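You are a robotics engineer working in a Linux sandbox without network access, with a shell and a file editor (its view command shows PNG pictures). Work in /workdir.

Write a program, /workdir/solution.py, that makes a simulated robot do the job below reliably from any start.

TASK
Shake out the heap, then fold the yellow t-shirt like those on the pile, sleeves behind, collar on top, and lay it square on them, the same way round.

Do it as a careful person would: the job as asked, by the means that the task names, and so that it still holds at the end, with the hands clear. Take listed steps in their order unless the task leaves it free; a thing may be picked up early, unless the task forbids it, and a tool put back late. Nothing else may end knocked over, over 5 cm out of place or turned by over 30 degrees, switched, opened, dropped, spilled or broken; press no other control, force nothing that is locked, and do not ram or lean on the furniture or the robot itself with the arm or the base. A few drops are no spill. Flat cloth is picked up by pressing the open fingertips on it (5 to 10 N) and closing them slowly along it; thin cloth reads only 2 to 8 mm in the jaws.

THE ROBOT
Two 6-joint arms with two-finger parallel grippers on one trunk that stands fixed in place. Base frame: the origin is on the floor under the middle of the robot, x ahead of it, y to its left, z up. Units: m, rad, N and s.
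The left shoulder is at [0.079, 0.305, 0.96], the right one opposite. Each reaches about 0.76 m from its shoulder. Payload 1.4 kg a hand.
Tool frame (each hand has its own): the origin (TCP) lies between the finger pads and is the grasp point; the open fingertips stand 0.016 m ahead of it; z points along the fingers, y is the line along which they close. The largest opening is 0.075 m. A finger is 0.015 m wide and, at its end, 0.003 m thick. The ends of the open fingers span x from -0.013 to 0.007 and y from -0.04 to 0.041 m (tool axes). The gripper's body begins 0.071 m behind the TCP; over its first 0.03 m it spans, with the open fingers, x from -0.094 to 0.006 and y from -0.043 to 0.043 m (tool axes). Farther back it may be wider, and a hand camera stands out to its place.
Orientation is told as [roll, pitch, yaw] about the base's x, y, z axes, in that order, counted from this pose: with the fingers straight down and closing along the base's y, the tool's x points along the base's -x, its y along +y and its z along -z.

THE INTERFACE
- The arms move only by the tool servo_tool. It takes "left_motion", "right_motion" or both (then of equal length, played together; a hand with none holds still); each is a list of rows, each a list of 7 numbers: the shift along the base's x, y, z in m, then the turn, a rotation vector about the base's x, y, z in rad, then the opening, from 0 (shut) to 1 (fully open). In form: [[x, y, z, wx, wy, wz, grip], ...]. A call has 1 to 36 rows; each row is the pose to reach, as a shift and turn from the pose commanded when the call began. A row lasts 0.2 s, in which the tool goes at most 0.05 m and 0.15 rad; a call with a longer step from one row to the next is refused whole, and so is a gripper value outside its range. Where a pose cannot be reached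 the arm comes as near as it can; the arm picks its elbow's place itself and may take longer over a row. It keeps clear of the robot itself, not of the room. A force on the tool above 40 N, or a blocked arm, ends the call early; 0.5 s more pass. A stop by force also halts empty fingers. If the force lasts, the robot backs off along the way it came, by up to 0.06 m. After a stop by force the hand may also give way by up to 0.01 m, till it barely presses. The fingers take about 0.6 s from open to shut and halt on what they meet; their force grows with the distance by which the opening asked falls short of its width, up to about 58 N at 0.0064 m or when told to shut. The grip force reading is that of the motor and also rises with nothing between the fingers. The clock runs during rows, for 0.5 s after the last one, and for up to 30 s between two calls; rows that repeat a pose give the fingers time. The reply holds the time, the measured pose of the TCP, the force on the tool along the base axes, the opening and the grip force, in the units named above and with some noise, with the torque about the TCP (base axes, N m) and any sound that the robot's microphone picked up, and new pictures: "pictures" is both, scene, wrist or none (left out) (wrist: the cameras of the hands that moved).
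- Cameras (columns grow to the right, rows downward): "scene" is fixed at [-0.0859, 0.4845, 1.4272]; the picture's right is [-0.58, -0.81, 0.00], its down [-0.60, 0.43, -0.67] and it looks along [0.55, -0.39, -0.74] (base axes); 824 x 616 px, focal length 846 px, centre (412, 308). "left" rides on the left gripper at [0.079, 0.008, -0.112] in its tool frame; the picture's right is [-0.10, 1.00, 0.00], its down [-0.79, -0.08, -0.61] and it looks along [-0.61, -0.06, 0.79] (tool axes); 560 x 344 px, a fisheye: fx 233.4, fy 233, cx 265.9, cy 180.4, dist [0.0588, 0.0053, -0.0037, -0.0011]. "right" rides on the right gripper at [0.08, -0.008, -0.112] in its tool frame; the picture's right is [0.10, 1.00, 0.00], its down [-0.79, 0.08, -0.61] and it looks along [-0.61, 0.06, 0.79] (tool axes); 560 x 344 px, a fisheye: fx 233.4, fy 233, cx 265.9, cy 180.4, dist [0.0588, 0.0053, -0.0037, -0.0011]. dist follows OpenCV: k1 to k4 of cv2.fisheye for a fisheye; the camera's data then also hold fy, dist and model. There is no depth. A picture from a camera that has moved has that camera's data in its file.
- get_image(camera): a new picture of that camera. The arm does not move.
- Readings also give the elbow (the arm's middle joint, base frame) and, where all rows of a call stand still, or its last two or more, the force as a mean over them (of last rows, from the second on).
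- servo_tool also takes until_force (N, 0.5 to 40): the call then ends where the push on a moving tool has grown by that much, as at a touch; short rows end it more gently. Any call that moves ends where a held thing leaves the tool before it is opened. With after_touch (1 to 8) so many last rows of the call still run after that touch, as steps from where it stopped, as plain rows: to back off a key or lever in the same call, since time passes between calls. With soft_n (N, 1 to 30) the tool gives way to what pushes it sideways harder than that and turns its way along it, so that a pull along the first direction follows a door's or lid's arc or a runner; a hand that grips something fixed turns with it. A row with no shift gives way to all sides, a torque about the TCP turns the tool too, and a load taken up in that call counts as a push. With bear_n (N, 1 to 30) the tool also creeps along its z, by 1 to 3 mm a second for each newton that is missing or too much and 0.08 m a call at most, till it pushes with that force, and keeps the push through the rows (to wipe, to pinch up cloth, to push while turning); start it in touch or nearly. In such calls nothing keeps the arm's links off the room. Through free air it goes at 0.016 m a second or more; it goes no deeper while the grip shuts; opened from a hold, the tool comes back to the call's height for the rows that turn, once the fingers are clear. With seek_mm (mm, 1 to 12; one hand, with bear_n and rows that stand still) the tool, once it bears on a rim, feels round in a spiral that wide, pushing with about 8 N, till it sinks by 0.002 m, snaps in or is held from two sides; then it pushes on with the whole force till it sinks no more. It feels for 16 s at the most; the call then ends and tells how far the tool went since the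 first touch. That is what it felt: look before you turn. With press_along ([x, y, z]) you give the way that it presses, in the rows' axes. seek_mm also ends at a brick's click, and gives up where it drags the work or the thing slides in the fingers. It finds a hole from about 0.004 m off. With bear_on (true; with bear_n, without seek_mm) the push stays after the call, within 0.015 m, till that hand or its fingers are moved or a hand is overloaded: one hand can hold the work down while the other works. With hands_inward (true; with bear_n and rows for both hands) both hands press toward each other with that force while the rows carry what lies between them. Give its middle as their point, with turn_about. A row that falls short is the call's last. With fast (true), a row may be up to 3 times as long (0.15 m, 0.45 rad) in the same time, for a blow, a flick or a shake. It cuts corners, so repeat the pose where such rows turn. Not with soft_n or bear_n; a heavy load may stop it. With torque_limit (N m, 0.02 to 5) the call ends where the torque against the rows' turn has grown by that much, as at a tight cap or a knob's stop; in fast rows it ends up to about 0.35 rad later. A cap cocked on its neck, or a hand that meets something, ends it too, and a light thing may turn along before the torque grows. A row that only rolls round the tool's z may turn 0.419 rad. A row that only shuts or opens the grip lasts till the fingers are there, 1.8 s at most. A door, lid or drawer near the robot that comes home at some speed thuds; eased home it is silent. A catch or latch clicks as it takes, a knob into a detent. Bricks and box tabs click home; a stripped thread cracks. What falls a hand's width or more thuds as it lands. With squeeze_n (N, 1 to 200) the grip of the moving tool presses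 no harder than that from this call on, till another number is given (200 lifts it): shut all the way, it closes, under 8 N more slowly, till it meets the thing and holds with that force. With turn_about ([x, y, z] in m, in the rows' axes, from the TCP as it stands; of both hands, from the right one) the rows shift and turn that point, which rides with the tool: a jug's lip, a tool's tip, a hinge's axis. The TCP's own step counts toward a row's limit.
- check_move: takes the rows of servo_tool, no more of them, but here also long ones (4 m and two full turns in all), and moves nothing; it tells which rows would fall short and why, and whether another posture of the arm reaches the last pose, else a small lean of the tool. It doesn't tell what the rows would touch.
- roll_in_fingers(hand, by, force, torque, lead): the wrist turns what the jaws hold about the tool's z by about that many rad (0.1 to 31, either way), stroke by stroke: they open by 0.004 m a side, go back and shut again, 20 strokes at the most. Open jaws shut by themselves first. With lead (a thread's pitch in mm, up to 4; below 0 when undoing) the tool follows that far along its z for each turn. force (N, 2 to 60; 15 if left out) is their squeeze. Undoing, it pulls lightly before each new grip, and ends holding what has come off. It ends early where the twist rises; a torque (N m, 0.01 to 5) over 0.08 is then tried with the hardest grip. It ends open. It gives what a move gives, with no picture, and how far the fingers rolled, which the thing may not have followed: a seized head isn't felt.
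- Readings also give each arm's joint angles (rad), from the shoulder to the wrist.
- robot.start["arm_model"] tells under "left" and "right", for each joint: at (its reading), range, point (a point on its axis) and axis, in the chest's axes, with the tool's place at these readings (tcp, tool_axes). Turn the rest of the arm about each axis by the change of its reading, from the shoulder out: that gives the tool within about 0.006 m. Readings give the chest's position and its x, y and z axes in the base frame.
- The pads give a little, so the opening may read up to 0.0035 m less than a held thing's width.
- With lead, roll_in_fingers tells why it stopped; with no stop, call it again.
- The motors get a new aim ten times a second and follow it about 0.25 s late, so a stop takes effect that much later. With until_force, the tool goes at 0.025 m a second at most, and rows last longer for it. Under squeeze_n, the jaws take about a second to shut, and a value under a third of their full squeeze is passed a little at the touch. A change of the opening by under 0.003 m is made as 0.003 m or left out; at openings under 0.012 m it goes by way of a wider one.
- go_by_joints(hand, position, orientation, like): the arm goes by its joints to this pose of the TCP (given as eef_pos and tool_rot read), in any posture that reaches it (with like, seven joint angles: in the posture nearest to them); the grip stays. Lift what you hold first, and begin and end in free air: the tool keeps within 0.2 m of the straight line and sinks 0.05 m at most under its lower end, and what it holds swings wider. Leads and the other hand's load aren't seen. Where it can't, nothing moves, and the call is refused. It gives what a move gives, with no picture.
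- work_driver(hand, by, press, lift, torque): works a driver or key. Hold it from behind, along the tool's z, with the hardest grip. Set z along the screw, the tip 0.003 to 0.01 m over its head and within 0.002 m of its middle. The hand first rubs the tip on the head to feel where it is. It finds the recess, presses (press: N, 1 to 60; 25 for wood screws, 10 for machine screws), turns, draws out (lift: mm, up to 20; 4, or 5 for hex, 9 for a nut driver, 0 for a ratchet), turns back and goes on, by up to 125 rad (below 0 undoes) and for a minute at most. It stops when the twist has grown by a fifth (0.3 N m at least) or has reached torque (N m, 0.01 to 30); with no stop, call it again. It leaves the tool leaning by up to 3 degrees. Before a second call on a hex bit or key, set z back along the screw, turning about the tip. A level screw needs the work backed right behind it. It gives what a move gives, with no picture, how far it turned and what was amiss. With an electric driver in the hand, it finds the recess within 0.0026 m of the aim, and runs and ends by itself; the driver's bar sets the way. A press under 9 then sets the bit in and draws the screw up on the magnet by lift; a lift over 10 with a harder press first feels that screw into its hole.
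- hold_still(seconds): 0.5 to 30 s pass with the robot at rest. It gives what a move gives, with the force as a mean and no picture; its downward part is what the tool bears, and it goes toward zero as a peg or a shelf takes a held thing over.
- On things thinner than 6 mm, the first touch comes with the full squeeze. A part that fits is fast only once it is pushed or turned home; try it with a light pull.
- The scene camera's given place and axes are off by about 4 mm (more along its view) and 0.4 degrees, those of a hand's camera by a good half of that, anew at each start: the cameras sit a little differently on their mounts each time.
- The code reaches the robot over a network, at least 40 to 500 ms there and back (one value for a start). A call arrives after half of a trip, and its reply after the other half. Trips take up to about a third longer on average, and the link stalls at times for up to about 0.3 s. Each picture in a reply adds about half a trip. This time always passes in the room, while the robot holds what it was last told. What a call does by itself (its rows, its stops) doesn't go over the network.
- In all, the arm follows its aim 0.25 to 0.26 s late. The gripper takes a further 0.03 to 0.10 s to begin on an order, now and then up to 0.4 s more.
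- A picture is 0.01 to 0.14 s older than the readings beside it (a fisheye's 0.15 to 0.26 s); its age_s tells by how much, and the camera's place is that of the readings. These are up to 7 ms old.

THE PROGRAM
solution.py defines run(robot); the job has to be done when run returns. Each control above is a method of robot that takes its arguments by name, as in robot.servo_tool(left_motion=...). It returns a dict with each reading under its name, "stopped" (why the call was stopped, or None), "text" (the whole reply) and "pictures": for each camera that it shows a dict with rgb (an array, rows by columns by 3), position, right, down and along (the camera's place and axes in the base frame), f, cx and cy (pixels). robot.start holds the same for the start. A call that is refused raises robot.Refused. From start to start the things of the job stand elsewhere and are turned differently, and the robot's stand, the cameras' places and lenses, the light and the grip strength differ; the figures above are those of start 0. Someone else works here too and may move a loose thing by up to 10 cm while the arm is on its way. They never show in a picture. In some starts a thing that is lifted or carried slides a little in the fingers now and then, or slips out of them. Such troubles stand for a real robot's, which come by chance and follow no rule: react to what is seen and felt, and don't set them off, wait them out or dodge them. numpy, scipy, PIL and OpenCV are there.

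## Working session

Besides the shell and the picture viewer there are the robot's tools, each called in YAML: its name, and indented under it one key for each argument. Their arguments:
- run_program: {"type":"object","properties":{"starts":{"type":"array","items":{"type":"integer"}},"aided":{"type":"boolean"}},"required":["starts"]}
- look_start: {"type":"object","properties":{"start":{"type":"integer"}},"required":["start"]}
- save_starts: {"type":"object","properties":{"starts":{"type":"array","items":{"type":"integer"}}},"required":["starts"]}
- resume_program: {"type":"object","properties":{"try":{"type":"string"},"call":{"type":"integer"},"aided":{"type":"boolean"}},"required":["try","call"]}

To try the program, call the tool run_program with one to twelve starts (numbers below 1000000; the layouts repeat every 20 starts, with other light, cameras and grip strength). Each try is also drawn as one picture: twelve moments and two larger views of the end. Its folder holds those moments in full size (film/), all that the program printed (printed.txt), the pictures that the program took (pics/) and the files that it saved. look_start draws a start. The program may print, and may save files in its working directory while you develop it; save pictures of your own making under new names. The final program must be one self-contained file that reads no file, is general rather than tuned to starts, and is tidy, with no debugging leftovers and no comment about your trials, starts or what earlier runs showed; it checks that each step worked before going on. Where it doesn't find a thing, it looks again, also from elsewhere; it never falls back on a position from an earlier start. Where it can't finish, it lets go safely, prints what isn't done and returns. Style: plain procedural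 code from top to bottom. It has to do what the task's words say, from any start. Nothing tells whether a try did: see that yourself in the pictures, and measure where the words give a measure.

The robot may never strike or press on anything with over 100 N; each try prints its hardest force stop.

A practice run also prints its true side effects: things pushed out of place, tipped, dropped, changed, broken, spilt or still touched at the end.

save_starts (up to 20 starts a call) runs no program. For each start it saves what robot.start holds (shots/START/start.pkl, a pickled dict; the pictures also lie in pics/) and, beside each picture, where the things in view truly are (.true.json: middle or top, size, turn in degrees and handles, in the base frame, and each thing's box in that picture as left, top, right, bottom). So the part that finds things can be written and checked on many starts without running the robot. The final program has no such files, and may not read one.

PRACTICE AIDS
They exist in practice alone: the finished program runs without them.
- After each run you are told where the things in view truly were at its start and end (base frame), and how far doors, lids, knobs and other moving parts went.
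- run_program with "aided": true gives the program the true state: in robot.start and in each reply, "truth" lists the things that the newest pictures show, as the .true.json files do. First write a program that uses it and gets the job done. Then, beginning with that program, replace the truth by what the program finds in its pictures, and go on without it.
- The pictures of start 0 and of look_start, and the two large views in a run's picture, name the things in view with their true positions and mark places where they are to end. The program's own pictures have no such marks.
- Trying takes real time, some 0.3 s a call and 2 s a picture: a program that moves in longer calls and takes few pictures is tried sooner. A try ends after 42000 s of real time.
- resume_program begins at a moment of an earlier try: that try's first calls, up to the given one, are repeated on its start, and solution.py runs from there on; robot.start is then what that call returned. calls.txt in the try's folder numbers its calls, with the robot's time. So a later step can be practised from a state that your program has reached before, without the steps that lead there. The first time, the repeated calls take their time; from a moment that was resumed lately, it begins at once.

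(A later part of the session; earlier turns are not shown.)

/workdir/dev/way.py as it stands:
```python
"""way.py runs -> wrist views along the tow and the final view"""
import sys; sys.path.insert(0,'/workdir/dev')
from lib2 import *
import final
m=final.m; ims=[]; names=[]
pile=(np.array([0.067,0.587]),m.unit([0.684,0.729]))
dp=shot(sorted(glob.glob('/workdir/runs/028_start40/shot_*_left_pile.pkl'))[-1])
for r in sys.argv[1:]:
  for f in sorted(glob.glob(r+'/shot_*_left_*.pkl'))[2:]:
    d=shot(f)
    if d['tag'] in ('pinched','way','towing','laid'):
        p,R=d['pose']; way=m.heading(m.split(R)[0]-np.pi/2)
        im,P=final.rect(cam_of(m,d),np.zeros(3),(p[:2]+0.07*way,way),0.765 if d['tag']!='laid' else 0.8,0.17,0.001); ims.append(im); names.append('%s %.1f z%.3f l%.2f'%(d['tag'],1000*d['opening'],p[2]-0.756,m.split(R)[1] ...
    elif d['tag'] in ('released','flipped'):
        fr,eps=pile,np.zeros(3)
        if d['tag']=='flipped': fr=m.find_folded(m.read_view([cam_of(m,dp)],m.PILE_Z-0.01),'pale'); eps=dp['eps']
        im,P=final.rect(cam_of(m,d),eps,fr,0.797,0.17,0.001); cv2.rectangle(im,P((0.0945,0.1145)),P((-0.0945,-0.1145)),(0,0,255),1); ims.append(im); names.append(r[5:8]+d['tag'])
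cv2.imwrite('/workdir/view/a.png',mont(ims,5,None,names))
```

```bash
cd /workdir; cat dev/m2.py; cat dev/devlog.py
```

```text
# ---------------------------------------------------------------- seeing

def cells(xy):
    return (np.asarray(xy) - CORNER) / CELL


def disc(radius):
    size = 2 * round(radius / CELL) + 1
    return cv2.getStructuringElement(cv2.MORPH_ELLIPSE, (size, size))


def grown(mask, radius):
    return cv2.dilate(mask.astype(np.uint8), disc(radius)) > 0


def sample(image, points):
    where = cells(points).astype(np.float32)
    return cv2.remap(image.astype(np.float32), where[..., 0], where[..., 1], cv2.INTER_LINEAR)


def project(cam, points, widest=1.08):
    x, y, z = np.moveaxis((points - cam["position"]) @ cam["axes"], -1, 0)
    r = np.hypot(x, y) + 1e-9
    a = np.arctan2(r, z)
    bent = np.where(a < widest, a * np.polyval([*cam["dist"][::-1], 1], a * a), 50) / r
    return np.stack([cam["cx"] + cam["f"] * bent * x, cam["cy"] + cam["fy"] * bent * y], -1)


def picture(hand, tag=""):
    """A new picture from the hand's camera, with the gripper blacked out."""
    reply = S["robot"].get_image(camera=hand)
    keep(hand, tag, reply)  #DEV
    cam = dict(reply["pictures"][hand])
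    p, R = measured(hand)
    cam.update(rgb=np.maximum(cam["rgb"], 1), position=np.array(cam["position"]), tcp=p,
               axes=np.column_stack([cam["right"], cam["down"], cam["along"]]))
    finger = FINGER + [0, S["reply"][hand + "_opening"] / 2, 0]
    for part in (finger, finger * [1, -1, 1], PALM):
        cv2.fillConvexPoly(cam["rgb"], cv2.convexHull(np.int32(project(cam, p + part @ R.T, 3))), (0, 0, 0))
    return cam


def from_above(cam, z, turn=(0, 0, 0)):
    """The picture as a map, if all lay at the height z and the hand were off by turn (camera axes)."""
    points = (np.dstack([GRID, np.full(GRID.shape[:2], z)]) - cam["tcp"]) @ rot(cam["axes"] @ turn) + cam["tcp"]
    pixels = project(cam, points).astype(np.float32)
    top = cv2.remap(cam["rgb"], pixels[..., 0], pixels[..., 1], cv2.INTER_LINEAR)
    return top * ~grown(top.max(-1) == 0, CELL)[..., None]


def colours(top):
    """Masks of the yellow cloth, the bare wood, the blue print and pale things."""
    rgb = cv2.GaussianBlur(top.astype(np.float32), (0, 0), 0.8) + 4
    red, green = np.log(rgb[..., 0] / rgb[..., 1]), np.log(rgb[..., 1] / rgb[..., 2])
    score = green - 2 * red
    lit = (rgb.max(-1) > 28) & (top.max(-1) > 0)
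    warm = lit & (red > 0.14) & (green > 0.18) & (score < 0.15)
    cast, warmth = -0.15, 0.7
    if warm.sum() > 500:
        cast, warmth = np.clip(np.median(score[warm]), -0.35, 0.05), np.median((red + green)[warm])
    sure = lit & (score > cast + 0.45) & (green > 0.6)
    margin = np.clip(0.36 * (np.median(score[sure]) - cast), 0.22, 0.45) if sure.sum() > 100 else 0.35
    yellow = lit & (score > cast + margin) & (green > 0.42) & (red > -0.1)
    blue = lit & (red < -0.2) & (green < 0.25) & (rgb[..., 1] > 50)
    pale = lit & ~blue & (red + green < warmth - 0.33) & (rgb[..., 1] > 70)
    return dict(yellow=yellow, blue=blue, pale=pale, wood=lit & ~yellow & ~pale & (red > 0.14) & (green > 0.18))


def largest(mask):
    """The outline of the mask's largest patch, and the patch with its holes filled."""
    mask = cv2.morphologyEx(mask.astype(np.uint8), cv2.MORPH_OPEN, disc(0.003))
    found = cv2.findContours(mask, cv2.RETR_EXTERNAL, cv2.CHAIN_APPROX_NONE)[0]
    if not found:
        return np.zeros((0, 2)), mask > 0
    best = max(found, key=cv2.contourArea)
    return best[:, 0] * CELL + CORNER, cv2.drawContours(np.zeros_like(mask), [best], -1, 1, -1) > 0


def read_view(cams, z):
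    """A map from pictures of the lookout posture, with the shirt's patch and outline."""
    turn = np.linalg.solve(S["weight"], S["evidence"])
    top = from_above(cams[0], z, turn)
    for cam in cams[1:]:
        top = np.where(top.any(-1, keepdims=True), top, from_above(cam, z, turn))
    view = dict(colours(top), cam=cams[0], z=z, turn=turn, unseen=~top.any(-1), light=top[..., :2].mean(-1))
    view["top"] = top  #DEV
    patch = largest(view["yellow"])[1]
    view["outline"], view["patch"] = largest(view["yellow"] | (view["blue"] & grown(patch, 0.02)))
    return view


def shift_of(view, cam, xy, reach):
    """How far the cloth round xy lies in a close picture from where the view has it, and how well the two agree."""
    close = colours(from_above(cam, view["z"]))
    steps = np.arange(-0.11, 0.111, CELL)
    wider = np.arange(-0.11 - reach, 0.111 + reach, CELL)
    window, area = (np.stack(np.meshgrid(s, s), -1) for s in (steps, wider))
    votes = sample(close["yellow"] | close["blue"], xy + window) - sample(close["wood"], xy + window)
    votes *= np.exp(-0.5 * (norm(window) / 0.05) ** 2).astype(np.float32)
    fit = cv2.matchTemplate(2 * sample(view["patch"], xy + area) - 1, votes, cv2.TM_CCORR)
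    shifts = window[0, 0] - area[:fit.shape[0], :fit.shape[1]]
    best = np.unravel_index(np.argmax(fit - 200 * (norm(shifts) / reach) ** 2), fit.shape)
    return shifts[best], fit[best] / (np.abs(votes).sum() + 1)


def learn(view, xy, shift, doubt):
    """Refines the estimate of how far the hand is really turned in the lookout posture."""
    cam, point = view["cam"], at(xy, view["z"])
    ray = point - cam["position"]
    moves = np.cross(cam["axes"].T, point - cam["tcp"])
    J = (moves - np.outer(moves[:, 2] / ray[2], ray))[:, :2].T
    S["weight"] = S["weight"] + J.T @ J / doubt ** 2
    S["evidence"] = S["evidence"] + J.T @ (shift + J @ view["turn"]) / doubt ** 2


def share(mask, frame, across, along):
    """The part of a rectangle in the frame that the mask covers."""
    return sample(mask, world(np.stack(np.meshgrid(np.linspace(*across, 40), np.linspace(*along, 40)), -1), frame)).mean()


def find_tips(view):
    """The corners and ends of the cloth, sharpest first: place, the way into the cloth, and bluntness."""
    outline, kernel = view["outline"], disc(0.035).astype(np.float32)
    blunt = sample(cv2.filter2D(view["patch"].astype(np.float32), -1, kernel / kernel.sum()), outline[None])[0]
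    cloth = GRID[view["patch"]]
    tips = []
    for i in np.argsort(blunt):
        near = norm(outline - outline[i]) < 0.025
        if (blunt[i] < 0.42 or not tips) and blunt[i] <= blunt[near].min() and all(norm(outline[i] - t[0]) > 0.02 for t in tips):
            tips.append((outline[i], unit(cloth[norm(cloth - outline[i]) < 0.05].mean(0) - outline[i]), blunt[i]))
    return tips


def stitches(view, frame, across):
    """How plainly a dark line of stitches runs along the edge on which the frame stands."""
    strip = world(np.stack(np.meshgrid(np.linspace(*across, 80), np.arange(-0.03, 0.08, 0.001)), -1), frame)
    edge = gaussian_filter1d((1 - sample(view["patch"], strip)[:59]).sum(0), 3).round().astype(int)
    light = np.log(5 + np.take_along_axis(sample(view["light"], strip), edge + np.arange(8, 29)[:, None], 0))
    dark = maximum_filter1d((light[:-8] + light[8:]) / 2 - light[4:-4], 3, axis=0)[1:-1]
    return np.quantile(dark, 0.2, axis=1).max()


def find_hem(view, tips, expected):
    """The frame on the middle of the hem that points into the shirt, and the hem's width; or None.

    A doubtful hem counts if it lies at an expected place.
    """
    best, patch = (0.8, None), view["patch"]
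    for (right, _, blunt_right), (left, _, blunt_left) in itertools.permutations(tips, 2):
        half = norm(left - right) / 2
        if not 0.115 < half < 0.175:
            continue
        frame = ((left + right) / 2, -left_of(unit(left - right)))
        middle = (0.03 - half, half - 0.03)
        body = share(patch, frame, middle, (0.025, 0.13)) - share(patch, frame, (-half, half), (-0.06, -0.02))
        if body < 0.85:
            continue
        straight = share(patch, frame, middle, (0.003, 0.015)) - share(patch, frame, middle, (-0.015, -0.003))
        beside = max(share(patch, frame, (s * (half + 0.025), s * (half + 0.06)), (-0.03, 0.12)) for s in (1, -1))
        score = (body + 0.3 * straight - 0.6 * beside - 3 * abs(2 * half - SHIRT_WIDTH) - max(blunt_left, blunt_right)
                 + 8 * min(stitches(view, frame, middle), 0.05) + 0.3 * any(norm(frame[0] - xy) < 0.06 for xy in expected))
        log("   hem?", right, left, "score %.2f body %.2f straight %.2f beside %.2f width %.3f seam %.3f" % (score, body, straight, beside, 2 * half, stitches(view, frame, middle)))  #DEV
        if score > best[0]:
            best = (score, (frame, 2 * half))
    return best[1]


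def square_up(view, frame, sides):
    """Fits the frame to the hem and to the given sides of the shirt."""
    for window in (0.04, 0.025, 0.015):
        u, w = local(view["outline"], frame).T
        rows, gaps = [[1, 0, 0], [0, 1, 0], [0, 0, 0.5]], [0, 0, 0]
        for i in np.flatnonzero((np.abs(u) < 0.08 + 0.02 * len(sides)) & (np.abs(w) < window)):
            rows.append([0, 1, -u[i]])
            gaps.append(w[i])
        for side in sides:
            for i in np.flatnonzero((np.abs(u - side * SHIRT_WIDTH / 2) < window) & (w > 0.03) & (w < 0.21)):
                rows.append([1, 0, w[i]])
                gaps.append(u[i] - side * SHIRT_WIDTH / 2)
        across, along, turn = np.linalg.lstsq(np.array(rows), np.array(gaps), rcond=None)[0]
        frame = (world([across, along], frame), heading(bearing(frame[1]) + turn))
    return frame


def follow(before, frame, view, side):
    """Finds a frame of an earlier view again, by the part of the outline that a fold on this side leaves alone."""
    def window(margin):
        return np.stack(np.meshgrid(np.arange(-140 - margin, 141 + margin), np.arange(-135 - margin, 136 + margin)), -1) * CELL

    centre = np.array([0, SHIRT_LENGTH / 2])
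    middle = (world(centre, frame), frame[1])
    rim = grown(before["patch"], 0.02) & grown(~before["patch"], 0.02)
    votes = sample((2.0 * before["patch"] - 1) * rim, world(window(0), middle)) * (side * window(0)[..., 0] < 0.06)
    best = (0.6, None)
    for way in heading(bearing(frame[1]) + np.radians(np.arange(-15, 15.1, 1))):
        fit = cv2.matchTemplate(2 * sample(view["patch"], world(window(55), (middle[0], way))) - 1, votes, cv2.TM_CCORR)
        row, column = np.unravel_index(fit.argmax(), fit.shape)
        if fit.max() / np.abs(votes).sum() > best[0]:
            origin = world((np.array([column, row]) - 55) * CELL - centre, (middle[0], way))
            best = (fit.max() / np.abs(votes).sum(), (origin, way))
    log("FOLLOW", best)  #DEV
    if not best[1]:
        raise Trouble("the shirt has lost its shape")
    return best[1]


def outermost(view, frame, side, along):
    """The point of the outline that lies farthest out on one side, within a stretch of the frame."""
    u, w = local(view["outline"], frame).T
    inside = (w > along[0]) & (w < along[1])
    if not inside.any():
        raise Trouble("the shirt is not where it lay")
    far = np.max(side * u[inside])
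    return np.array([side * far, np.median(w[inside & (side * u > far - 0.005)])])


def ends_at(view, frame, across):
    """Where the cloth begins and ends along the frame, on a line parallel to it."""
    u, w = local(view["outline"], frame).T
    w = w[np.abs(u - across) < 0.008]
    if not len(w):
        raise Trouble("the shirt is not where it lay")
    return w.min(), w.max()


def print_of(view, cloth):
    """The middle and the area of the blue print that lies on the given cloth."""
    count, labels, stats, middles = cv2.connectedComponentsWithStats(view["blue"].astype(np.uint8))
    for i in 1 + np.argsort(-stats[1:, cv2.CC_STAT_AREA])[:6]:
        blob = labels == i
        if cloth[grown(blob, 0.016) & ~grown(blob, 0.008)].mean() > 0.6:
            return middles[i] * CELL + CORNER, stats[i, cv2.CC_STAT_AREA] * CELL ** 2
    return None, 0.0


def fit_folded(votes, guesses, reach):
    """The frame, near one of the guesses, of the folded shirt's rectangle that takes in the most votes."""
    steps = np.arange(-0.13 - reach, 0.13 + reach, CELL)
    window = np.stack(np.meshgrid(steps, steps), -1)
    size = tuple(2 * round(s / 2 / CELL) + 1 for s in (FOLDED_WIDTH, FOLDED_LENGTH))
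    best = None
    for guess in guesses:
        score = cv2.GaussianBlur(cv2.blur(sample(votes, world(window, guess)), size), (0, 0), 3)
        score -= 0.01 * (norm(window) / reach) ** 2 + (norm(window) > reach)
        i = np.unravel_index(score.argmax(), score.shape)
        if best is None or score[i] > best[0]:
            best = (score[i], (world(window[i], guess), guess[1]))
    return best


def find_folded(view, colour, collars=np.arange(0, 6.28, 0.1)):
    """The frame on the middle of a folded shirt of that colour that points to its collar; or None."""
    spot, area = print_of(view, view[colour])
    if area < 0.001:
        return None
    votes = (view[colour] | view["blue"]) * 1.0 - view["wood"]
    _, frame = fit_folded(votes, [(spot + PRINT_OFFSET * way, way) for way in heading(collars)], 0.02)
    ways = heading(bearing(frame[1]) + np.radians(np.arange(-6, 6.1, 0.5)))
    score, frame = fit_folded(votes, [(frame[0], way) for way in ways], 0.03)
    log("FOLDED", colour, frame, "score %.2f print" % score, local(spot, frame), area)  #DEV
    return frame if score > 0.55 else None


def keep(hand, tag, r):  #DEV
    for t in r.get("truth") or []:  #DEV
        if t["name"].startswith("yellow"): S["truth"] = t  #DEV
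        if "white" in t["name"]: S["true pile"] = t  #DEV
    S["n"] = S.get("n", 0) + 1  #DEV
    r = {**S["reply"], **r}  #DEV
    d = dict(hand=hand, cam=r["pictures"][hand], truth=r.get("truth"), tag=tag, t=r["t"], eps=np.linalg.solve(S["weight"], S["evidence"]), weight=S["weight"], evidence=S["evidence"], pile=S.get("true pile"), frame=S.get("frame"))  #DEV
    if hand != "scene": d.update(pose=measured(hand), q=r[hand + "_joint angles"], opening=r[hand + "_opening"])  #DEV
    pickle.dump(d, open("shot_%03d_%03d_%s_%s.pkl" % (S["n"], int(r["t"]), hand, tag), "wb"))  #DEV
    t = S.get("truth", {})  #DEV
    for u in r.get("truth") or []:  #DEV
        if "folded" in u["name"] and tag != "hover": log("   ", u["name"], u["centre"], u["yaw"], u["tilt"])  #DEV
    if tag not in ("hover", "shut"): log("SNAP", S["n"], tag, hand, t.get("own_corners"), t.get("neck"), t.get("lies_open"), t.get("top_z"))  #DEV
#DEV
#DEV
def snap(hand, tag):  #DEV
    keep(hand, tag, S["robot"].get_image(camera=hand))  #DEV
#DEV
#DEV
```

```bash
cd /workdir; python3 dev/way.py runs/039_start40; python3 - <<'E'
import cv2,numpy as np
a=cv2.imread('/workdir/view/a.png')
ims=[cv2.imread('/workdir/runs/039_start40/pics/%s.png'%n) for n in ('183_scene','187_scene','191_scene')]
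ims=[cv2.resize(i,(566,423)) for i in ims]
b=np.hstack(ims)
w=max(a.shape[1],b.shape[1])
pad=lambda i:np.pad(i,((0,0),(0,w-i.shape[1]),(0,0)))
cv2.imwrite('/workdir/view/a.png',np.vstack([pad(a),pad(b)]))
E
cat runs/039_start40/log.txt | cut -c1-200
```

```text
SNAP 1 flipped left [[0.358, 0.153, 0.754], [0.396, 0.309, 0.742], [0.416, 0.263, 0.749], [0.414, 0.195, 0.745]] [0.34, 0.211, 0.742] 0.31 0.774
FOLDED yellow (array([0.44 , 0.216]), array([-0.993, -0.117])) score 0.80 print [-0.004 -0.025] 0.003012
PINCH left (array([0.551, 0.229]), array([-0.993, -0.117])) (-1.4438518154494038, array([-0.063, -0.219])) r 0.491 opening 0.048
  t=303.6 (9s) left to [0.546 0.23  0.817] y-1.4 [-0.1 -0.2] err [-0.003 -0.     0.002] [-0.001 -0.008  0.007] F [-9.7, 0.6, -0.3] open 0.0476   
shift left [-0.004 -0.   ] agree 0.98
eps [ 0.018 -0.009  0.019]
  t=305.6 (15s) left to [0.542 0.23  0.753] y-1.4 [-0.1 -0.2] err [-0.     0.     0.004] [0.    0.008 0.004] F [-1.1, -1.1, 7.1] open 0.0478   
  t=307.1 (30s) left to [0.518 0.227 0.753] y-1.4 [-0.1 -0.2] err [ 0.006 -0.     0.005] [-0.007 -0.016 -0.001] F [5.6, 0.6, 9.1] open 0.003   
  t=308.3 (23s) left to [0.524 0.227 0.779] y-1.4 [-0.  -0.2] err [-0.001  0.001 -0.004] [0.002 0.014 0.001] F [0.4, -0.1, -2.3] open 0.003   
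  t=314.6 (126s) left to [0.354 0.465 0.777] y1.6 [0.  0.3] err [ 0.002 -0.001  0.004] [ 0.007  0.007 -0.015] F [4.2, 2.3, -1.5] open 0.003   
  t=317.0 (27s) left to [0.332 0.453 0.902] y1.6 [-0.   0.3] err [-0.002  0.001 -0.   ] [0.    0.001 0.007] F [0.1, 0.3, -3.2] open 0.0248   
  t=319.8 (4s) left to [0.4   0.417 1.251] y2.3 [0.7 0.3] err [0.    0.002 0.   ] [ 0.007 -0.001  0.006] F [-1.7, -1.0, -3.7] open 0.0078   
  t=319.8 (4s) right to [ 0.38 -0.23  0.98] y0.3 [0. 0.] err [-0.001 -0.001  0.001] [-0.002  0.    -0.004] F [-4.8, -1.1, -1.4] open 0.0069   
SNAP 3 flipped left [[0.533, 0.54, 0.754], [0.493, 0.387, 0.742], [0.471, 0.433, 0.745], [0.476, 0.498, 0.745]] [0.548, 0.48, 0.743] 0.31 0.777
FOLDED yellow (array([0.442, 0.477]), array([0.991, 0.134])) score 0.77 print [-0.001 -0.021] 0.003244
PINCH left (array([0.339, 0.443]), array([0.991, 0.134])) (1.6798069866766625, array([ 0.155, -0.545])) r 0.328 opening 0.070
  t=323.1 (5s) left to [0.354 0.444 0.82 ] y1.7 [ 0.2 -0.5] err [-0.    -0.002  0.001] [-0.003  0.011 -0.   ] F [0.7, -1.7, 1.8] open 0.0699   
shift left [0.002 0.004] agree 0.98
eps [ 0.018 -0.009  0.019]
  t=324.9 (15s) left to [0.356 0.448 0.758] y1.7 [ 0.2 -0.5] err [ 0.001 -0.001  0.003] [-0.018 -0.005  0.009] F [-2.0, -0.6, 8.5] open 0.0697   
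  t=326.5 (29s) left to [0.391 0.452 0.758] y1.7 [ 0.2 -0.5] err [-0.001 -0.001  0.003] [-0.02  -0.002 -0.001] F [-1.7, -0.2, 4.5] open 0.0064   
    folded white t-shirt [0.078, 0.584, 0.771] -43.0 0
    folded blue t-shirt [0.082, 0.595, 0.75] -46.0 0
SNAP 5 pinched left [[0.542, 0.538, 0.753], [0.496, 0.384, 0.742], [0.477, 0.432, 0.745], [0.483, 0.498, 0.745]] [0.552, 0.477, 0.743] 0.28 0.786
  t=328.1 (23s) left to [0.41  0.454 0.861] y1.7 [ 0.1 -0.6] err [ 0.     0.    -0.003] [-0.003 -0.009 -0.001] F [0.2, 0.4, -3.8] open 0.0062   
    folded white t-shirt [0.078, 0.584, 0.771] -43.0 0
    folded blue t-shirt [0.082, 0.595, 0.75] -46.0 0
SNAP 6 towing left [[0.522, 0.538, 0.751], [0.471, 0.385, 0.742], [0.446, 0.434, 0.757], [0.46, 0.498, 0.755]] [0.534, 0.474, 0.742] 0.23 0.881
  t=329.4 (20s) left to [0.43  0.456 0.921] y1.7 [ 0.3 -0.5] err [-0.002  0.    -0.001] [ 0.006  0.013 -0.007] F [5.4, 6.2, -0.7] open 0.006   
    folded white t-shirt [0.078, 0.584, 0.771] -43.0 0
    folded blue t-shirt [0.082, 0.595, 0.75] -46.0 0
SNAP 7 towing left [[0.467, 0.537, 0.751], [0.441, 0.389, 0.742], [0.427, 0.44, 0.808], [0.435, 0.496, 0.802]] [0.475, 0.471, 0.744] 0.14 0.943
  t=330.8 (24s) left to [0.46  0.46  1.001] y1.7 [ 0.4 -0.5] err [ 0.002 -0.001  0.002] [ 0.003 -0.004  0.001] F [-7.1, -6.5, -3.5] open 0.006   
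SNAP 8 towing left [[0.477, 0.518, 0.817], [0.468, 0.413, 0.81], [0.459, 0.451, 0.893], [0.465, 0.501, 0.886]] [0.496, 0.477, 0.827] 0.12 1.028
SNAP 9 hang scene [[0.467, 0.516, 0.816], [0.459, 0.41, 0.811], [0.454, 0.45, 0.894], [0.459, 0.499, 0.886]] [0.486, 0.475, 0.825] 0.12 1.028
  t=334.7 (87s) left to [0.157 0.666 1.003] y2.4 [ 0.7 -0. ] err [-0.002 -0.001 -0.001] [-0.001  0.006  0.003] F [1.0, -3.3, -1.5] open 0.0039   
  t=335.5 (17s) left to [0.15  0.658 0.976] y2.4 [ 0.7 -0.1] err [0.001 0.    0.001] [ 0.009 -0.007 -0.007] F [1.6, -3.8, -0.1] open 0.0039   
    folded white t-shirt [0.078, 0.584, 0.771] -43.0 0
    folded blue t-shirt [0.082, 0.595, 0.75] -46.0 0
SNAP 10 towing left [[0.128, 0.709, 0.78], [0.19, 0.634, 0.783], [0.155, 0.648, 0.86], [0.129, 0.689, 0.85]] [0.167, 0.683, 0.793] 0.11 0.993
    folded white t-shirt [0.078, 0.584, 0.771] -43.0 0
    folded blue t-shirt [0.082, 0.595, 0.75] -46.0 0
SNAP 11 hang scene [[0.131, 0.714, 0.78], [0.19, 0.634, 0.783], [0.157, 0.651, 0.859], [0.132, 0.693, 0.85]] [0.173, 0.691, 0.794] 0.12 0.993
  t=337.1 (34s) left to [0.104 0.609 0.949] y2.4 [ 0.6 -0.2] err [ 0.    -0.    -0.001] [-0.    -0.013  0.003] F [-2.3, 7.2, -1.0] open 0.0039   
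  t=338.2 (30s) left to [0.067 0.57  0.91 ] y2.4 [ 0.5 -0.2] err [ 0.001  0.003 -0.   ] [-0.001 -0.001  0.004] F [-0.1, 2.9, -0.5] open 0.0039   
    folded white t-shirt [0.078, 0.584, 0.771] -43.0 0
    folded blue t-shirt [0.082, 0.595, 0.75] -46.0 0
SNAP 12 towing left [[0.111, 0.718, 0.785], [0.182, 0.621, 0.784], [0.111, 0.598, 0.799], [0.087, 0.649, 0.806]] [0.147, 0.676, 0.78] 0.22 0.925
    folded white t-shirt [0.078, 0.584, 0.771] -43.0 0
    folded blue t-shirt [0.082, 0.595, 0.75] -46.0 0
SNAP 13 hang scene [[0.11, 0.719, 0.785], [0.182, 0.621, 0.784], [0.111, 0.598, 0.799], [0.087, 0.649, 0.806]] [0.147, 0.676, 0.78] 0.22 0.925
  t=339.7 (35s) left to [0.042 0.543 0.864] y2.4 [ 0.5 -0.3] err [-0.001  0.001  0.   ] [ 0.006 -0.     0.003] F [0.3, 0.5, 2.4] open 0.0039   
  t=340.7 (29s) left to [0.031 0.532 0.823] y2.4 [ 0.4 -0.4] err [ 0.003 -0.001  0.003] [-0.005 -0.003  0.004] F [-1.2, 1.7, 1.5] open 0.0039   
    folded white t-shirt [0.078, 0.584, 0.771] -43.0 0
    folded blue t-shirt [0.082, 0.595, 0.75] -46.0 0
SNAP 14 laid left [[0.102, 0.701, 0.798], [0.178, 0.614, 0.787], [0.108, 0.589, 0.787], [0.074, 0.632, 0.796]] [0.134, 0.662, 0.789] 0.25 0.841
  t=343.4 (49s) left to [-0.002  0.529  0.951] y2.4 [ 0.3 -0.2] err [-0.002  0.    -0.004] [-0.016  0.009 -0.003] F [0.7, -0.2, -3.1] open 0.0248   
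    folded white t-shirt [0.078, 0.584, 0.771] -43.0 0
    folded blue t-shirt [0.082, 0.595, 0.75] -46.0 0
SNAP 15 released left [[0.102, 0.702, 0.797], [0.178, 0.614, 0.786], [0.108, 0.589, 0.787], [0.074, 0.633, 0.796]] [0.134, 0.662, 0.788] 0.28 0.832
  t=346.9 (7s) left to [0.076 0.66  1.251] y-2.8 [-0.   0.8] err [-0.002 -0.002  0.001] [0.003 0.008 0.006] F [-0.6, -2.8, -5.8] open 0.0078   
  t=346.9 (7s) right to [ 0.38 -0.23  0.98] y0.3 [0. 0.] err [-0.  0.  0.] [-0.002 -0.001 -0.002] F [-3.4, -0.4, -0.5] open 0.0069   
SNAP 16 flipped left [[0.102, 0.702, 0.797], [0.178, 0.614, 0.786], [0.108, 0.589, 0.787], [0.074, 0.633, 0.796]] [0.134, 0.662, 0.788] 0.28 0.832
```

View /workdir/view/a.png

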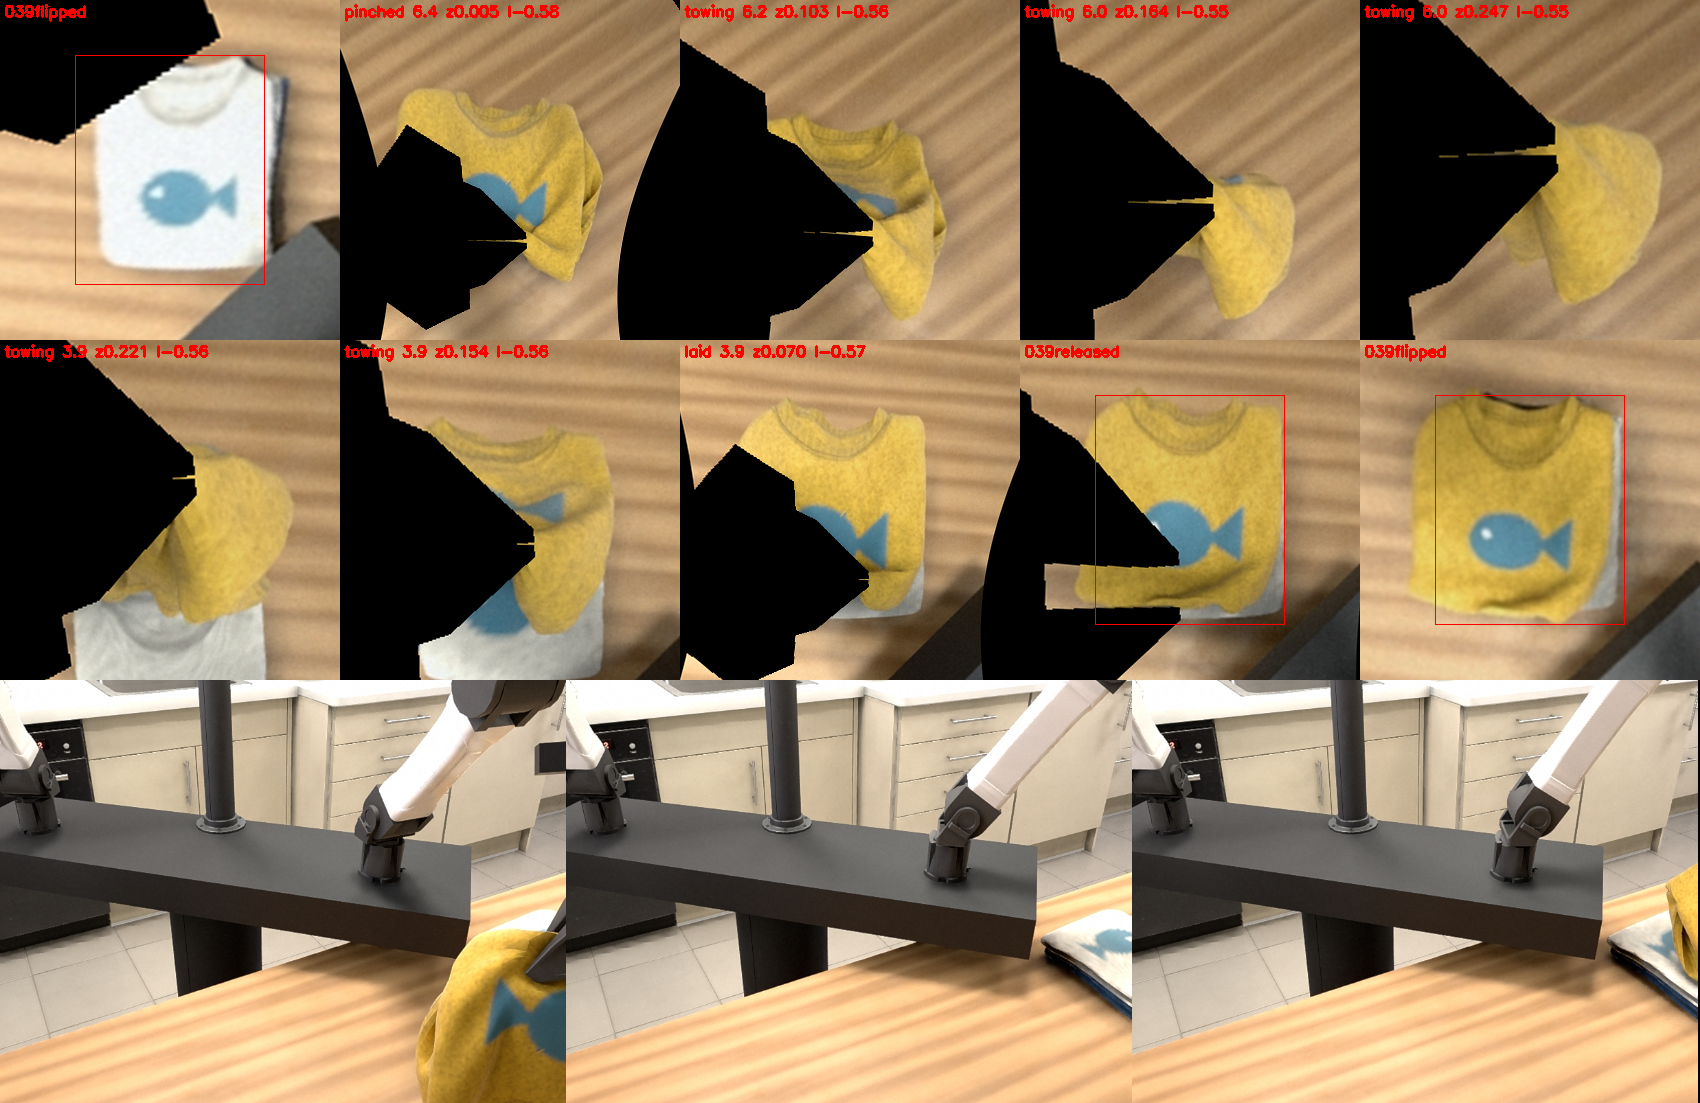

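```bash
cd /workdir; cat /tmp/t21.py; cat /tmp/t17.py; cat /tmp/t22.py; cat dev/fake2.py; cat /tmp/t10.py; cat dev/mk.sh; cat dev/lib2.py; cat dev/final.py
```

```text
import sys,time; sys.path.insert(0,'/workdir/dev')
from fake2 import *
m=setup(); r=begin(m,False)
P=pickle.load(open('/tmp/piles.pkl','rb'))
pts=[(-0.1,-0.042),(-0.035,0.055),(0,0.073),(0.088,0.09),(0.125,0.118),(0.148,0.093),(0.169,0.062),(0.186,0.028),(0,0.185),(0.07,0.16)]
print(pts)
for k,t in P.items():
    pile=(np.array(t['centre'][:2]),m.heading(np.radians(t['yaw']+90))); out=[]
    for gone,h in pts:
        best=[]
        for backs in ((0,),(0,0.2,0.4)):
          f=9
          for l in np.arange(-0.7,0.8,0.1):
            ok=False
            for b in backs:
                R=m.posed(m.bearing(pile[1])+np.pi/2,m.world([l,b],(0,pile[1])))
                ok|=m.allowed('left',m.at(m.world([-0.02,0.1145-gone],pile),m.PILE_Z+h)-0.016*R[:,2],R)
            if ok: f=l; break
          best.append(f)
        out.append('%4.1f/%4.1f'%tuple(best))
    print('%2d %2d'%(k,t['yaw']+90),'  '.join(out))
import sys,time; sys.path.insert(0,'/workdir/dev')
from fake2 import *
m=setup(); r=begin(m,False)
v3=view_of(m,'014_start10/shot_*flipped.pkl',0.755)
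P=pickle.load(open('/tmp/piles.pkl','rb')); ims=[]
for k,t in P.items():
  for off in ((0,0),(0.008,-0.012)):
    pile=(np.array(t['centre'][:2])+off,m.heading(np.radians(t['yaw']+90))); m.S['pile']=pile; m.look(0); print('==',k,off,end=' ')
    way=m.heading(-0.33)
    m.pinch(v3,{'left':(np.array([0.51,0.16]),-way)},0.052,{'left':-m.TOW_LEAN*m.left_of(way)},rolls={'left':-1.5})
    t0=time.time(); path,ang=m.tow_path(m.fingertips('left')[:2],way,pile,0.135 if off==(0,0) else 0.11); t1=time.time()-t0
    print('r %.3f'%m.norm(path-m.BASE['left'][:2]).max(),m.local(path[-1],pile).round(3),'ang %.2f'%m.wrap(ang[-1]-m.bearing(-pile[1])),'cpu %.2f'%t1,end=' ')
    t0=r.r['t']; m.tow(way,pile); print('t %.1f'%(r.r['t']-t0),'yaw err %.2f'%m.wrap(m.split(m.measured('left')[1])[0]-m.bearing(pile[1])-np.pi/2)); m.set_down(pile,0.186)
    if off==(0,0):
        im=np.full((*m.GRID.shape[:2],3),255,np.uint8)
        for pts,col in ((path,(0,0,255)),(path-0.2*m.heading(ang),(0,160,0)),(path+0.03*m.heading(ang)+0.095*m.left_of(m.heading(ang)),(200,0,0)),(m.world(np.array([[1,1],[1,-1],[-1,-1],[-1,1],[1,1]])*[0.0945,0.1145],pile),(0,0,0)),(m.world([[0,-0.1],[0,0.3]],pile),(0,0,0))):
            cv2.polylines(im,[np.int32([px(q) for q in pts])],False,col,2)
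        ims.append(crop(im,-0.2,0.8,0.1,1.1,0.5))
cv2.imwrite('/workdir/view/a.png',mont(ims,7,None,[str(k) for k in P]))
import sys,time; sys.path.insert(0,'/workdir/dev')
from fake2 import *
m=load('m1','m2','m3','m4',sys.argv[1],'v',quiet=True); m.snap=lambda *a:None; m.shift_of=lambda *a:(np.zeros(2),1)
r=begin(m,True); m.look(0); r.start=r.r
cam=cam_of(m,shot(glob.glob('/workdir/runs/038_start40/shot_001*')[0])); m.picture=lambda *a:cam
ea=m.ends_at; m.ends_at=lambda v,f,u:(-0.115,0.115) if f[0][1]>0.4 else ea(v,f,u)
try: m.run(r)
except FileNotFoundError: pass
"""A robot that only checks row limits, reach and how near the arms come."""
import sys; sys.path.insert(0,'/workdir/dev')
from lib2 import *
from scipy.spatial.transform import Rotation as Rt
def skeleton(m,h,p,R):
    q=m.inverse(h,p,R); out=m.at(m.heading(q[0]),0); w=lambda a:np.sin(a)*out+np.cos(a)*m.UP
    a=m.BASE[h]+0.02*out; b=a+0.264*w(q[1]); c=b+0.2522*w(q[1]+q[2]-0.24); d=p-R@m.TOOL; e=p+R@[-0.044,0,-0.08]
    return np.vstack([np.linspace(u,v,8) for u,v in ((a,b),(b,c),(c,d),(d,e),(e,p))]+[p+m.HULL@R.T])
class Fake:
    class Refused(Exception): pass
    def __init__(s,m,sid=10):
        s.m=m; s.start=pickle.load(open(f'/workdir/shots/{sid}/start.pkl','rb')); s.r=dict(s.start); s.r['stopped']=None; s.r['text']=''; s.cam=None; s.verbose=True
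        s.pose={h:(np.array(s.r[h+'_eef_pos']),Rt.from_euler('xyz',s.r[h+'_tool_rot']).as_matrix()@m.DOWN) for h in m.HANDS}
    def servo_tool(s,fast=False,**k):
        m=s.m; hs=[h for h in m.HANDS if h+'_motion' in k]; n=len(k[hs[0]+'_motion']); assert n<=36
        p0=dict(s.pose); near=1; notes=set()
        for i in range(n):
            for h in hs:
                r=k[h+'_motion'][i]; p=p0[h][0]+r[:3]; R=m.rot(r[3:6])@p0[h][1]; f=3 if fast else 1
                assert 0<=r[6]<=1
                assert np.linalg.norm(p-s.pose[h][0])<=0.05*f,('step',p,s.pose[h][0]); assert np.linalg.norm(m.rotvec(R@s.pose[h][1].T))<=0.15*f,'turn'
                q=m.inverse(h,p,R)
                if np.any(q<m.LOW-0.025) or np.any(q>m.HIGH+0.025) or q[2]<0.25: notes.add('OUT %s %s %s'%(h,p.round(2),q.round(2)))
                if m.room(p,R)<0.004: notes.add('ROOM %s %.3f'%(h,m.room(p,R)))
                if p[2]<0.74: notes.add('LOW '+h)
                s.pose[h]=(p,R); s.r[h+'_opening']=max(0.004,r[6]*0.075)
            near=min(near,m.clearance(s.pose))
        for h in hs:
            p,R=s.pose[h]; s.r[h+'_force']=[0,0,8.]; s.r[h+'_eef_pos']=list(p); s.r[h+'_tool_rot']=list(Rt.from_matrix(R@m.DOWN).as_euler('xyz'))
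        s.r['t']+=0.2*n+0.7
        if s.verbose or notes or near<0.02: print('  t=%.1f n=%d'%(s.r['t'],n),*['%s %s y%.1f l%s'%(h[0],s.pose[h][0].round(3),m.split(s.pose[h][1])[0],m.split(s.pose[h][1])[1].round(1)) for h in hs],'near %.3f'%near,list(notes)[:2] or '')
        return dict(s.r)
    def get_image(s,camera): return dict(pictures={camera:s.start['pictures'][camera]})
def setup(verbose=True):
    m=load('m1','m2','m3','m4',quiet=True); m.snap=lambda *a:None
    m.shift_of=lambda *a:(np.zeros(2),1)
    return m
def view_of(m,f,z=0.744,eps=None):
    old=dict(m.S); cam=cam_of(m,shot(glob.glob('/workdir/runs/'+f)[0])); v=m.read_view([cam],z); m.S.update(old); return v
def begin(m,verbose=True):
    r=Fake(m); r.verbose=verbose
    m.S.update(robot=r,reply=r.r,grip={h:1. for h in m.HANDS},pile=None,weight=np.eye(3)*400,evidence=np.zeros(3),limit=1e9)
    m.S['origin']={h:m.measured(h) for h in m.HANDS}
    return r
Fake.hold_still=lambda s,seconds:dict(s.r)
import sys; sys.path.insert(0,'/workdir/dev')
from lib2 import *
m=load('m1','m2',quiet=True)
def prof(view,frame):
    P=m.local(view['outline'],frame); out=[]
    for ax,reach in ((0,0.09),(1,0.07)):
        for s in (1,-1):
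            e=[(s*P[np.abs(P[:,1-ax]-t)<0.005,ax]).max(initial=0) for t in np.linspace(-reach,reach,15)]
            out.append((np.median(e),(s*P[:,ax]).max(),np.min(e)))
    return np.array(out)
for r in sorted(glob.glob('runs/028*')):
    fs=sorted(glob.glob(r+'/shot_*_flipped.pkl')); ps=sorted(glob.glob(r+'/shot_*_left_pile.pkl'))
    if len(fs)<2: continue
    for k,f in enumerate((fs[0],fs[-1])):
        d=shot(f); cam=cam_of(m,d); v=m.read_view([cam],(0.755,0.797)[k])
        pile=m.find_folded(m.read_view([cam_of(m,shot(ps[-1]))],m.PILE_Z-0.01),'pale')
        fo=m.find_folded(v,'yellow'); p=prof(v,fo); spot,_=m.print_of(v,v['yellow'])
        fill=v['patch'].sum()*4e-6/((p[0,0]+p[1,0])*(p[2,0]+p[3,0]))
        s='%s %s size %.3f %.3f ext %.3f %.3f out %s in %s print %s'%(r[-2:],('flip ','final')[k],p[0,0]+p[1,0],p[2,0]+p[3,0],p[0,1]+p[1,1],p[2,1]+p[3,1],((p[:,1]-p[:,0])*1000).round(),((p[:,0]-p[:,2])*1000).round(),(m.local(spot,fo)*1000).round())
        if k: q=prof(v,pile); H=np.array([.0945,.0945,.1145,.1145]); s+=' | med %s max %s ang %.2f'%(((q[:,0]-H)*1000).round(),((q[:,1]-H)*1000).round(),m.wrap(m.bearing(fo[1])-m.bearing(pile[1])))
        print(s)
    v=m.read_view([cam_of(m,shot(ps[-1]))],m.PILE_Z-0.01); print('      pile print',(m.local(m.print_of(v,v['pale'])[0],pile)*1000).round())
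#!/bin/bash
cd /workdir/dev; f=""; for n in m1 m2 devlog m3 m4 "$@"; do f="$f $n.py"; done; cat $f > ../solution.py
import sys,glob,pickle,numpy as np,cv2,types
sys.path.insert(0,'/workdir/dev')
from mont import mont
def load(*names,quiet=False):
    m=types.ModuleType('m'); g=m.__dict__
    exec(compile(''.join(open('/workdir/dev/%s.py'%n).read() for n in names),'joined','exec'),g)
    g['log']=(lambda *a:None) if quiet else print
    g['keep']=lambda *a:None
    return m
def shot(f): return pickle.load(open(f,'rb'))
def cam_of(m,d):
    """runs the program's own picture() on a saved shot"""
    h=d['hand']; p,R=d['pose']
    class Rb:
        def get_image(s,camera): return dict(pictures={h:d['cam']})
    m.S.update(robot=Rb(),reply={h+'_eef_pos':p,h+'_tool_rot':m.Rotation.from_matrix(R@m.DOWN).as_euler('xyz'),h+'_opening':d['opening']})
    cam=m.picture(h)
    if 'weight' in d: m.S.update(weight=d['weight'],evidence=d['evidence'])
    else: m.S.update(weight=np.eye(3)*400,evidence=400*cam['axes'].T@d.get('turn',np.zeros(3)))
    return cam
def crop(im,x0=0.1,x1=0.85,y0=-0.1,y1=0.7,scale=1.0):
    i=lambda v:int(round((v+0.25)/0.002))
    im=np.ascontiguousarray(im[max(0,i(y0)):i(y1),max(0,i(x0)):i(x1)].swapaxes(0,1)[::-1,::-1])
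    return cv2.resize(im,None,fx=scale,fy=scale,interpolation=cv2.INTER_AREA if scale<1 else cv2.INTER_LINEAR) if scale!=1 else im
def px(xy): return tuple(int(round((v+0.25)/0.002)) for v in xy[:2])
def truth_of(d,name='yellow'):
    for t in d.get('truth') or []:
        if name in t['name']: return t
def name(f): return f.split('/')[-2][4:]+' '+f.split('/')[-1][5:-4].replace('_left','').replace('_right','R')
def box(m,im,frame,hw,w0,w1,col):
    cv2.polylines(im,[np.int32([px(m.world(q,frame)) for q in ((hw,w0),(hw,w1),(-hw,w1),(-hw,w0))])],True,col,1)
"""final.py cols runs... -> last lookout view in the believed pile frame, pile outline red, +2.5 cm orange"""
import sys; sys.path.insert(0,'/workdir/dev')
from lib2 import *
m=load('m1','m2',quiet=True); ims=[]; names=[]
def rect(cam,turn,fr,z,half=0.17,step=0.0008):
    st=np.arange(-half,half,step); pts=m.world(np.stack(np.meshgrid(-st,-st),-1),fr)
    P=(np.dstack([pts,np.full(pts.shape[:2],z)])-cam['tcp'])@m.rot(cam['axes']@turn)+cam['tcp']
    pix=m.project(cam,P).astype(np.float32)
    return np.ascontiguousarray(cv2.remap(cam['rgb'],pix[...,0],pix[...,1],cv2.INTER_CUBIC)[...,::-1]), (lambda q:(int((half-q[0])/step),int((half-q[1])/step)))
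if __name__=='__main__':
  for r in sys.argv[2:]:
    fs=sorted(glob.glob(r+'/shot_*_flipped.pkl')); ps=sorted(glob.glob(r+'/shot_*_left_pile.pkl'))
    if len(fs)<2: continue
    d=shot(fs[-1]); dp=shot(ps[-1]); cp=cam_of(m,dp); cam=cam_of(m,d)
    pile=m.find_folded(m.read_view([cp],m.PILE_Z-0.01),'pale')
    im,P=rect(cam,d['eps'],pile,0.79)
    cv2.rectangle(im,P((0.0945,0.1145)),P((-0.0945,-0.1145)),(0,0,255),1); cv2.rectangle(im,P((0.1195,0.1395)),P((-0.1195,-0.1395)),(255,0,0),1)
    ims.append(im); names.append(r.split('/')[-1])
  cv2.imwrite('/workdir/view/a.png',mont(ims,int(sys.argv[1]),None,names))
```

```bash
cd /workdir; ls /tmp/piles.pkl dev/piles.pkl; python3 /tmp/t21.py; grep -h "^HALF\|^PINCH" runs/028_start4*/log.txt | tail -12 | cut -c1-200
```

```text
/tmp/piles.pkl
dev/piles.pkl
[(-0.1, -0.042), (-0.035, 0.055), (0, 0.073), (0.088, 0.09), (0.125, 0.118), (0.148, 0.093), (0.169, 0.062), (0.186, 0.028), (0, 0.185), (0.07, 0.16)]
 0 47 -0.4/-0.5  -0.5/-0.7  -0.6/-0.7  -0.7/-0.7  -0.6/-0.7  -0.7/-0.7  -0.7/-0.7  -0.7/-0.7  -0.0/-0.6  -0.3/-0.7
 1 30 -0.3/-0.4  -0.3/-0.6  -0.3/-0.6  -0.4/-0.6  -0.3/-0.5  -0.4/-0.5  -0.5/-0.6  -0.6/-0.6  -0.0/-0.3  -0.2/-0.4
 2 43 -0.5/-0.5  -0.5/-0.7  -0.5/-0.7  -0.6/-0.7  -0.5/-0.6  -0.6/-0.7  -0.7/-0.7  -0.7/-0.7  -0.1/-0.5  -0.3/-0.5
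 3 42 -0.4/-0.5  -0.4/-0.7  -0.4/-0.7  -0.5/-0.6  -0.4/-0.5  -0.5/-0.6  -0.6/-0.7  -0.7/-0.7  -0.0/-0.4  -0.2/-0.4
 4 68 -0.2/-0.5  -0.6/-0.7  -0.7/-0.7  -0.7/-0.7  -0.7/-0.7  -0.7/-0.7  -0.7/-0.7  -0.7/-0.7   0.1/-0.7  -0.5/-0.7
 5 33 -0.3/-0.4  -0.3/-0.6  -0.3/-0.5  -0.4/-0.5  -0.3/-0.4  -0.4/-0.4  -0.5/-0.5  -0.6/-0.6  -0.0/-0.3  -0.1/-0.3
 6 64  0.2/-0.3  -0.2/-0.7  -0.4/-0.7  -0.6/-0.7  -0.5/-0.7  -0.6/-0.7  -0.7/-0.7  -0.7/-0.7   0.2/-0.6  -0.2/-0.7
 7 32 -0.1/-0.3  -0.2/-0.6  -0.3/-0.6  -0.4/-0.6  -0.3/-0.5  -0.4/-0.5  -0.5/-0.6  -0.6/-0.7   0.1/-0.3  -0.1/-0.4
 8 18 -0.3/-0.4  -0.3/-0.5  -0.3/-0.5  -0.4/-0.5  -0.3/-0.4  -0.4/-0.4  -0.5/-0.5  -0.6/-0.6  -0.0/-0.2  -0.1/-0.3
10 50 -0.5/-0.5  -0.6/-0.7  -0.6/-0.7  -0.7/-0.7  -0.6/-0.7  -0.7/-0.7  -0.7/-0.7  -0.7/-0.7  -0.1/-0.6  -0.3/-0.7
11 46 -0.2/-0.5  -0.4/-0.7  -0.5/-0.7  -0.6/-0.7  -0.6/-0.7  -0.7/-0.7  -0.7/-0.7  -0.7/-0.7  -0.0/-0.6  -0.3/-0.7
12 39 -0.4/-0.5  -0.4/-0.7  -0.4/-0.6  -0.5/-0.6  -0.4/-0.5  -0.5/-0.5  -0.6/-0.6  -0.7/-0.7  -0.0/-0.3  -0.2/-0.4
13 37 -0.1/-0.3  -0.2/-0.6  -0.3/-0.6  -0.4/-0.6  -0.3/-0.5  -0.4/-0.5  -0.5/-0.6  -0.6/-0.7   0.1/-0.3  -0.1/-0.4
14 68  9.0/-0.3  -0.0/-0.7  -0.3/-0.7  -0.6/-0.7  -0.6/-0.7  -0.7/-0.7  -0.7/-0.7  -0.7/-0.7   0.5/-0.7  -0.2/-0.7
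15 63  0.4/-0.3  -0.1/-0.7  -0.2/-0.7  -0.5/-0.7  -0.5/-0.7  -0.6/-0.7  -0.7/-0.7  -0.7/-0.7   0.3/-0.5  -0.1/-0.7
16 50 -0.3/-0.5  -0.5/-0.7  -0.5/-0.7  -0.6/-0.7  -0.6/-0.7  -0.7/-0.7  -0.7/-0.7  -0.7/-0.7  -0.0/-0.6  -0.3/-0.7
17 67 -0.5/-0.5  -0.7/-0.7  -0.7/-0.7  -0.7/-0.7  -0.7/-0.7  -0.7/-0.7  -0.7/-0.7  -0.7/-0.7  -0.2/-0.7  -0.5/-0.7
18 58 -0.1/-0.4  -0.4/-0.7  -0.4/-0.7  -0.6/-0.7  -0.5/-0.7  -0.7/-0.7  -0.7/-0.7  -0.7/-0.7   0.1/-0.6  -0.3/-0.7
19 15 -0.6/-0.6  -0.6/-0.7  -0.5/-0.7  -0.5/-0.6  -0.4/-0.5  -0.5/-0.5  -0.6/-0.6  -0.7/-0.7  -0.1/-0.3  -0.3/-0.3
PINCH left (array([0.331, 0.43 ]), array([ 0.889, -0.457])) (1.0896301526990126, array([ 0.015, -0.166])) r 0.298 opening 0.040
PINCH right (array([0.209, 0.179]), array([ 0.889, -0.457])) (-0.8329565806103826, array([-0.12 ,  0.268])) r 0.482 opening 0.040
PINCH left (array([0.372, 0.436]), array([-0.379, -0.925])) (-0.38900001204564255, array([-0.034, -0.083])) r 0.338 opening 0.040
PINCH left (array([0.629, 0.384]), array([-0.395, -0.919])) (-0.380557379407464, array([ 0.483, -0.296])) r 0.571 opening 0.040
PINCH left (array([0.248, 0.149]), array([0.411, 0.911])) (-0.4144153782599805, array([-0.155,  0.167])) r 0.237 opening 0.040
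PINCH left (array([ 0.519, -0.025]), array([0.395, 0.919])) (-0.425648494057839, array([ 0.42 , -0.089])) r 0.560 opening 0.040
PINCH left (array([0.307, 0.36 ]), array([ 0.925, -0.379])) (1.1691049466076593, array([-0.025, -0.293])) r 0.253 opening 0.044
PINCH right (array([0.257, 0.233]), array([ 0.925, -0.379])) (1.2009915042415074, array([0.238, 0.357])) r 0.566 opening 0.044
HALF [0.213 0.23 ] [-0.103  0.148] [0.111 0.378]
PINCH left (array([0.471, 0.318]), array([ 0.925, -0.379])) (1.1691049466076597, array([-0.025, -0.293])) r 0.413 opening 0.048
PINCH right (array([0.402, 0.177]), array([ 0.925, -0.379])) (1.2043126049587465, array([0.263, 0.423])) r 0.585 opening 0.048
PINCH left (array([0.563, 0.231]), array([-0.993, -0.117])) (-1.4438518154494038, array([-0.063, -0.219])) r 0.492 opening 0.070
```

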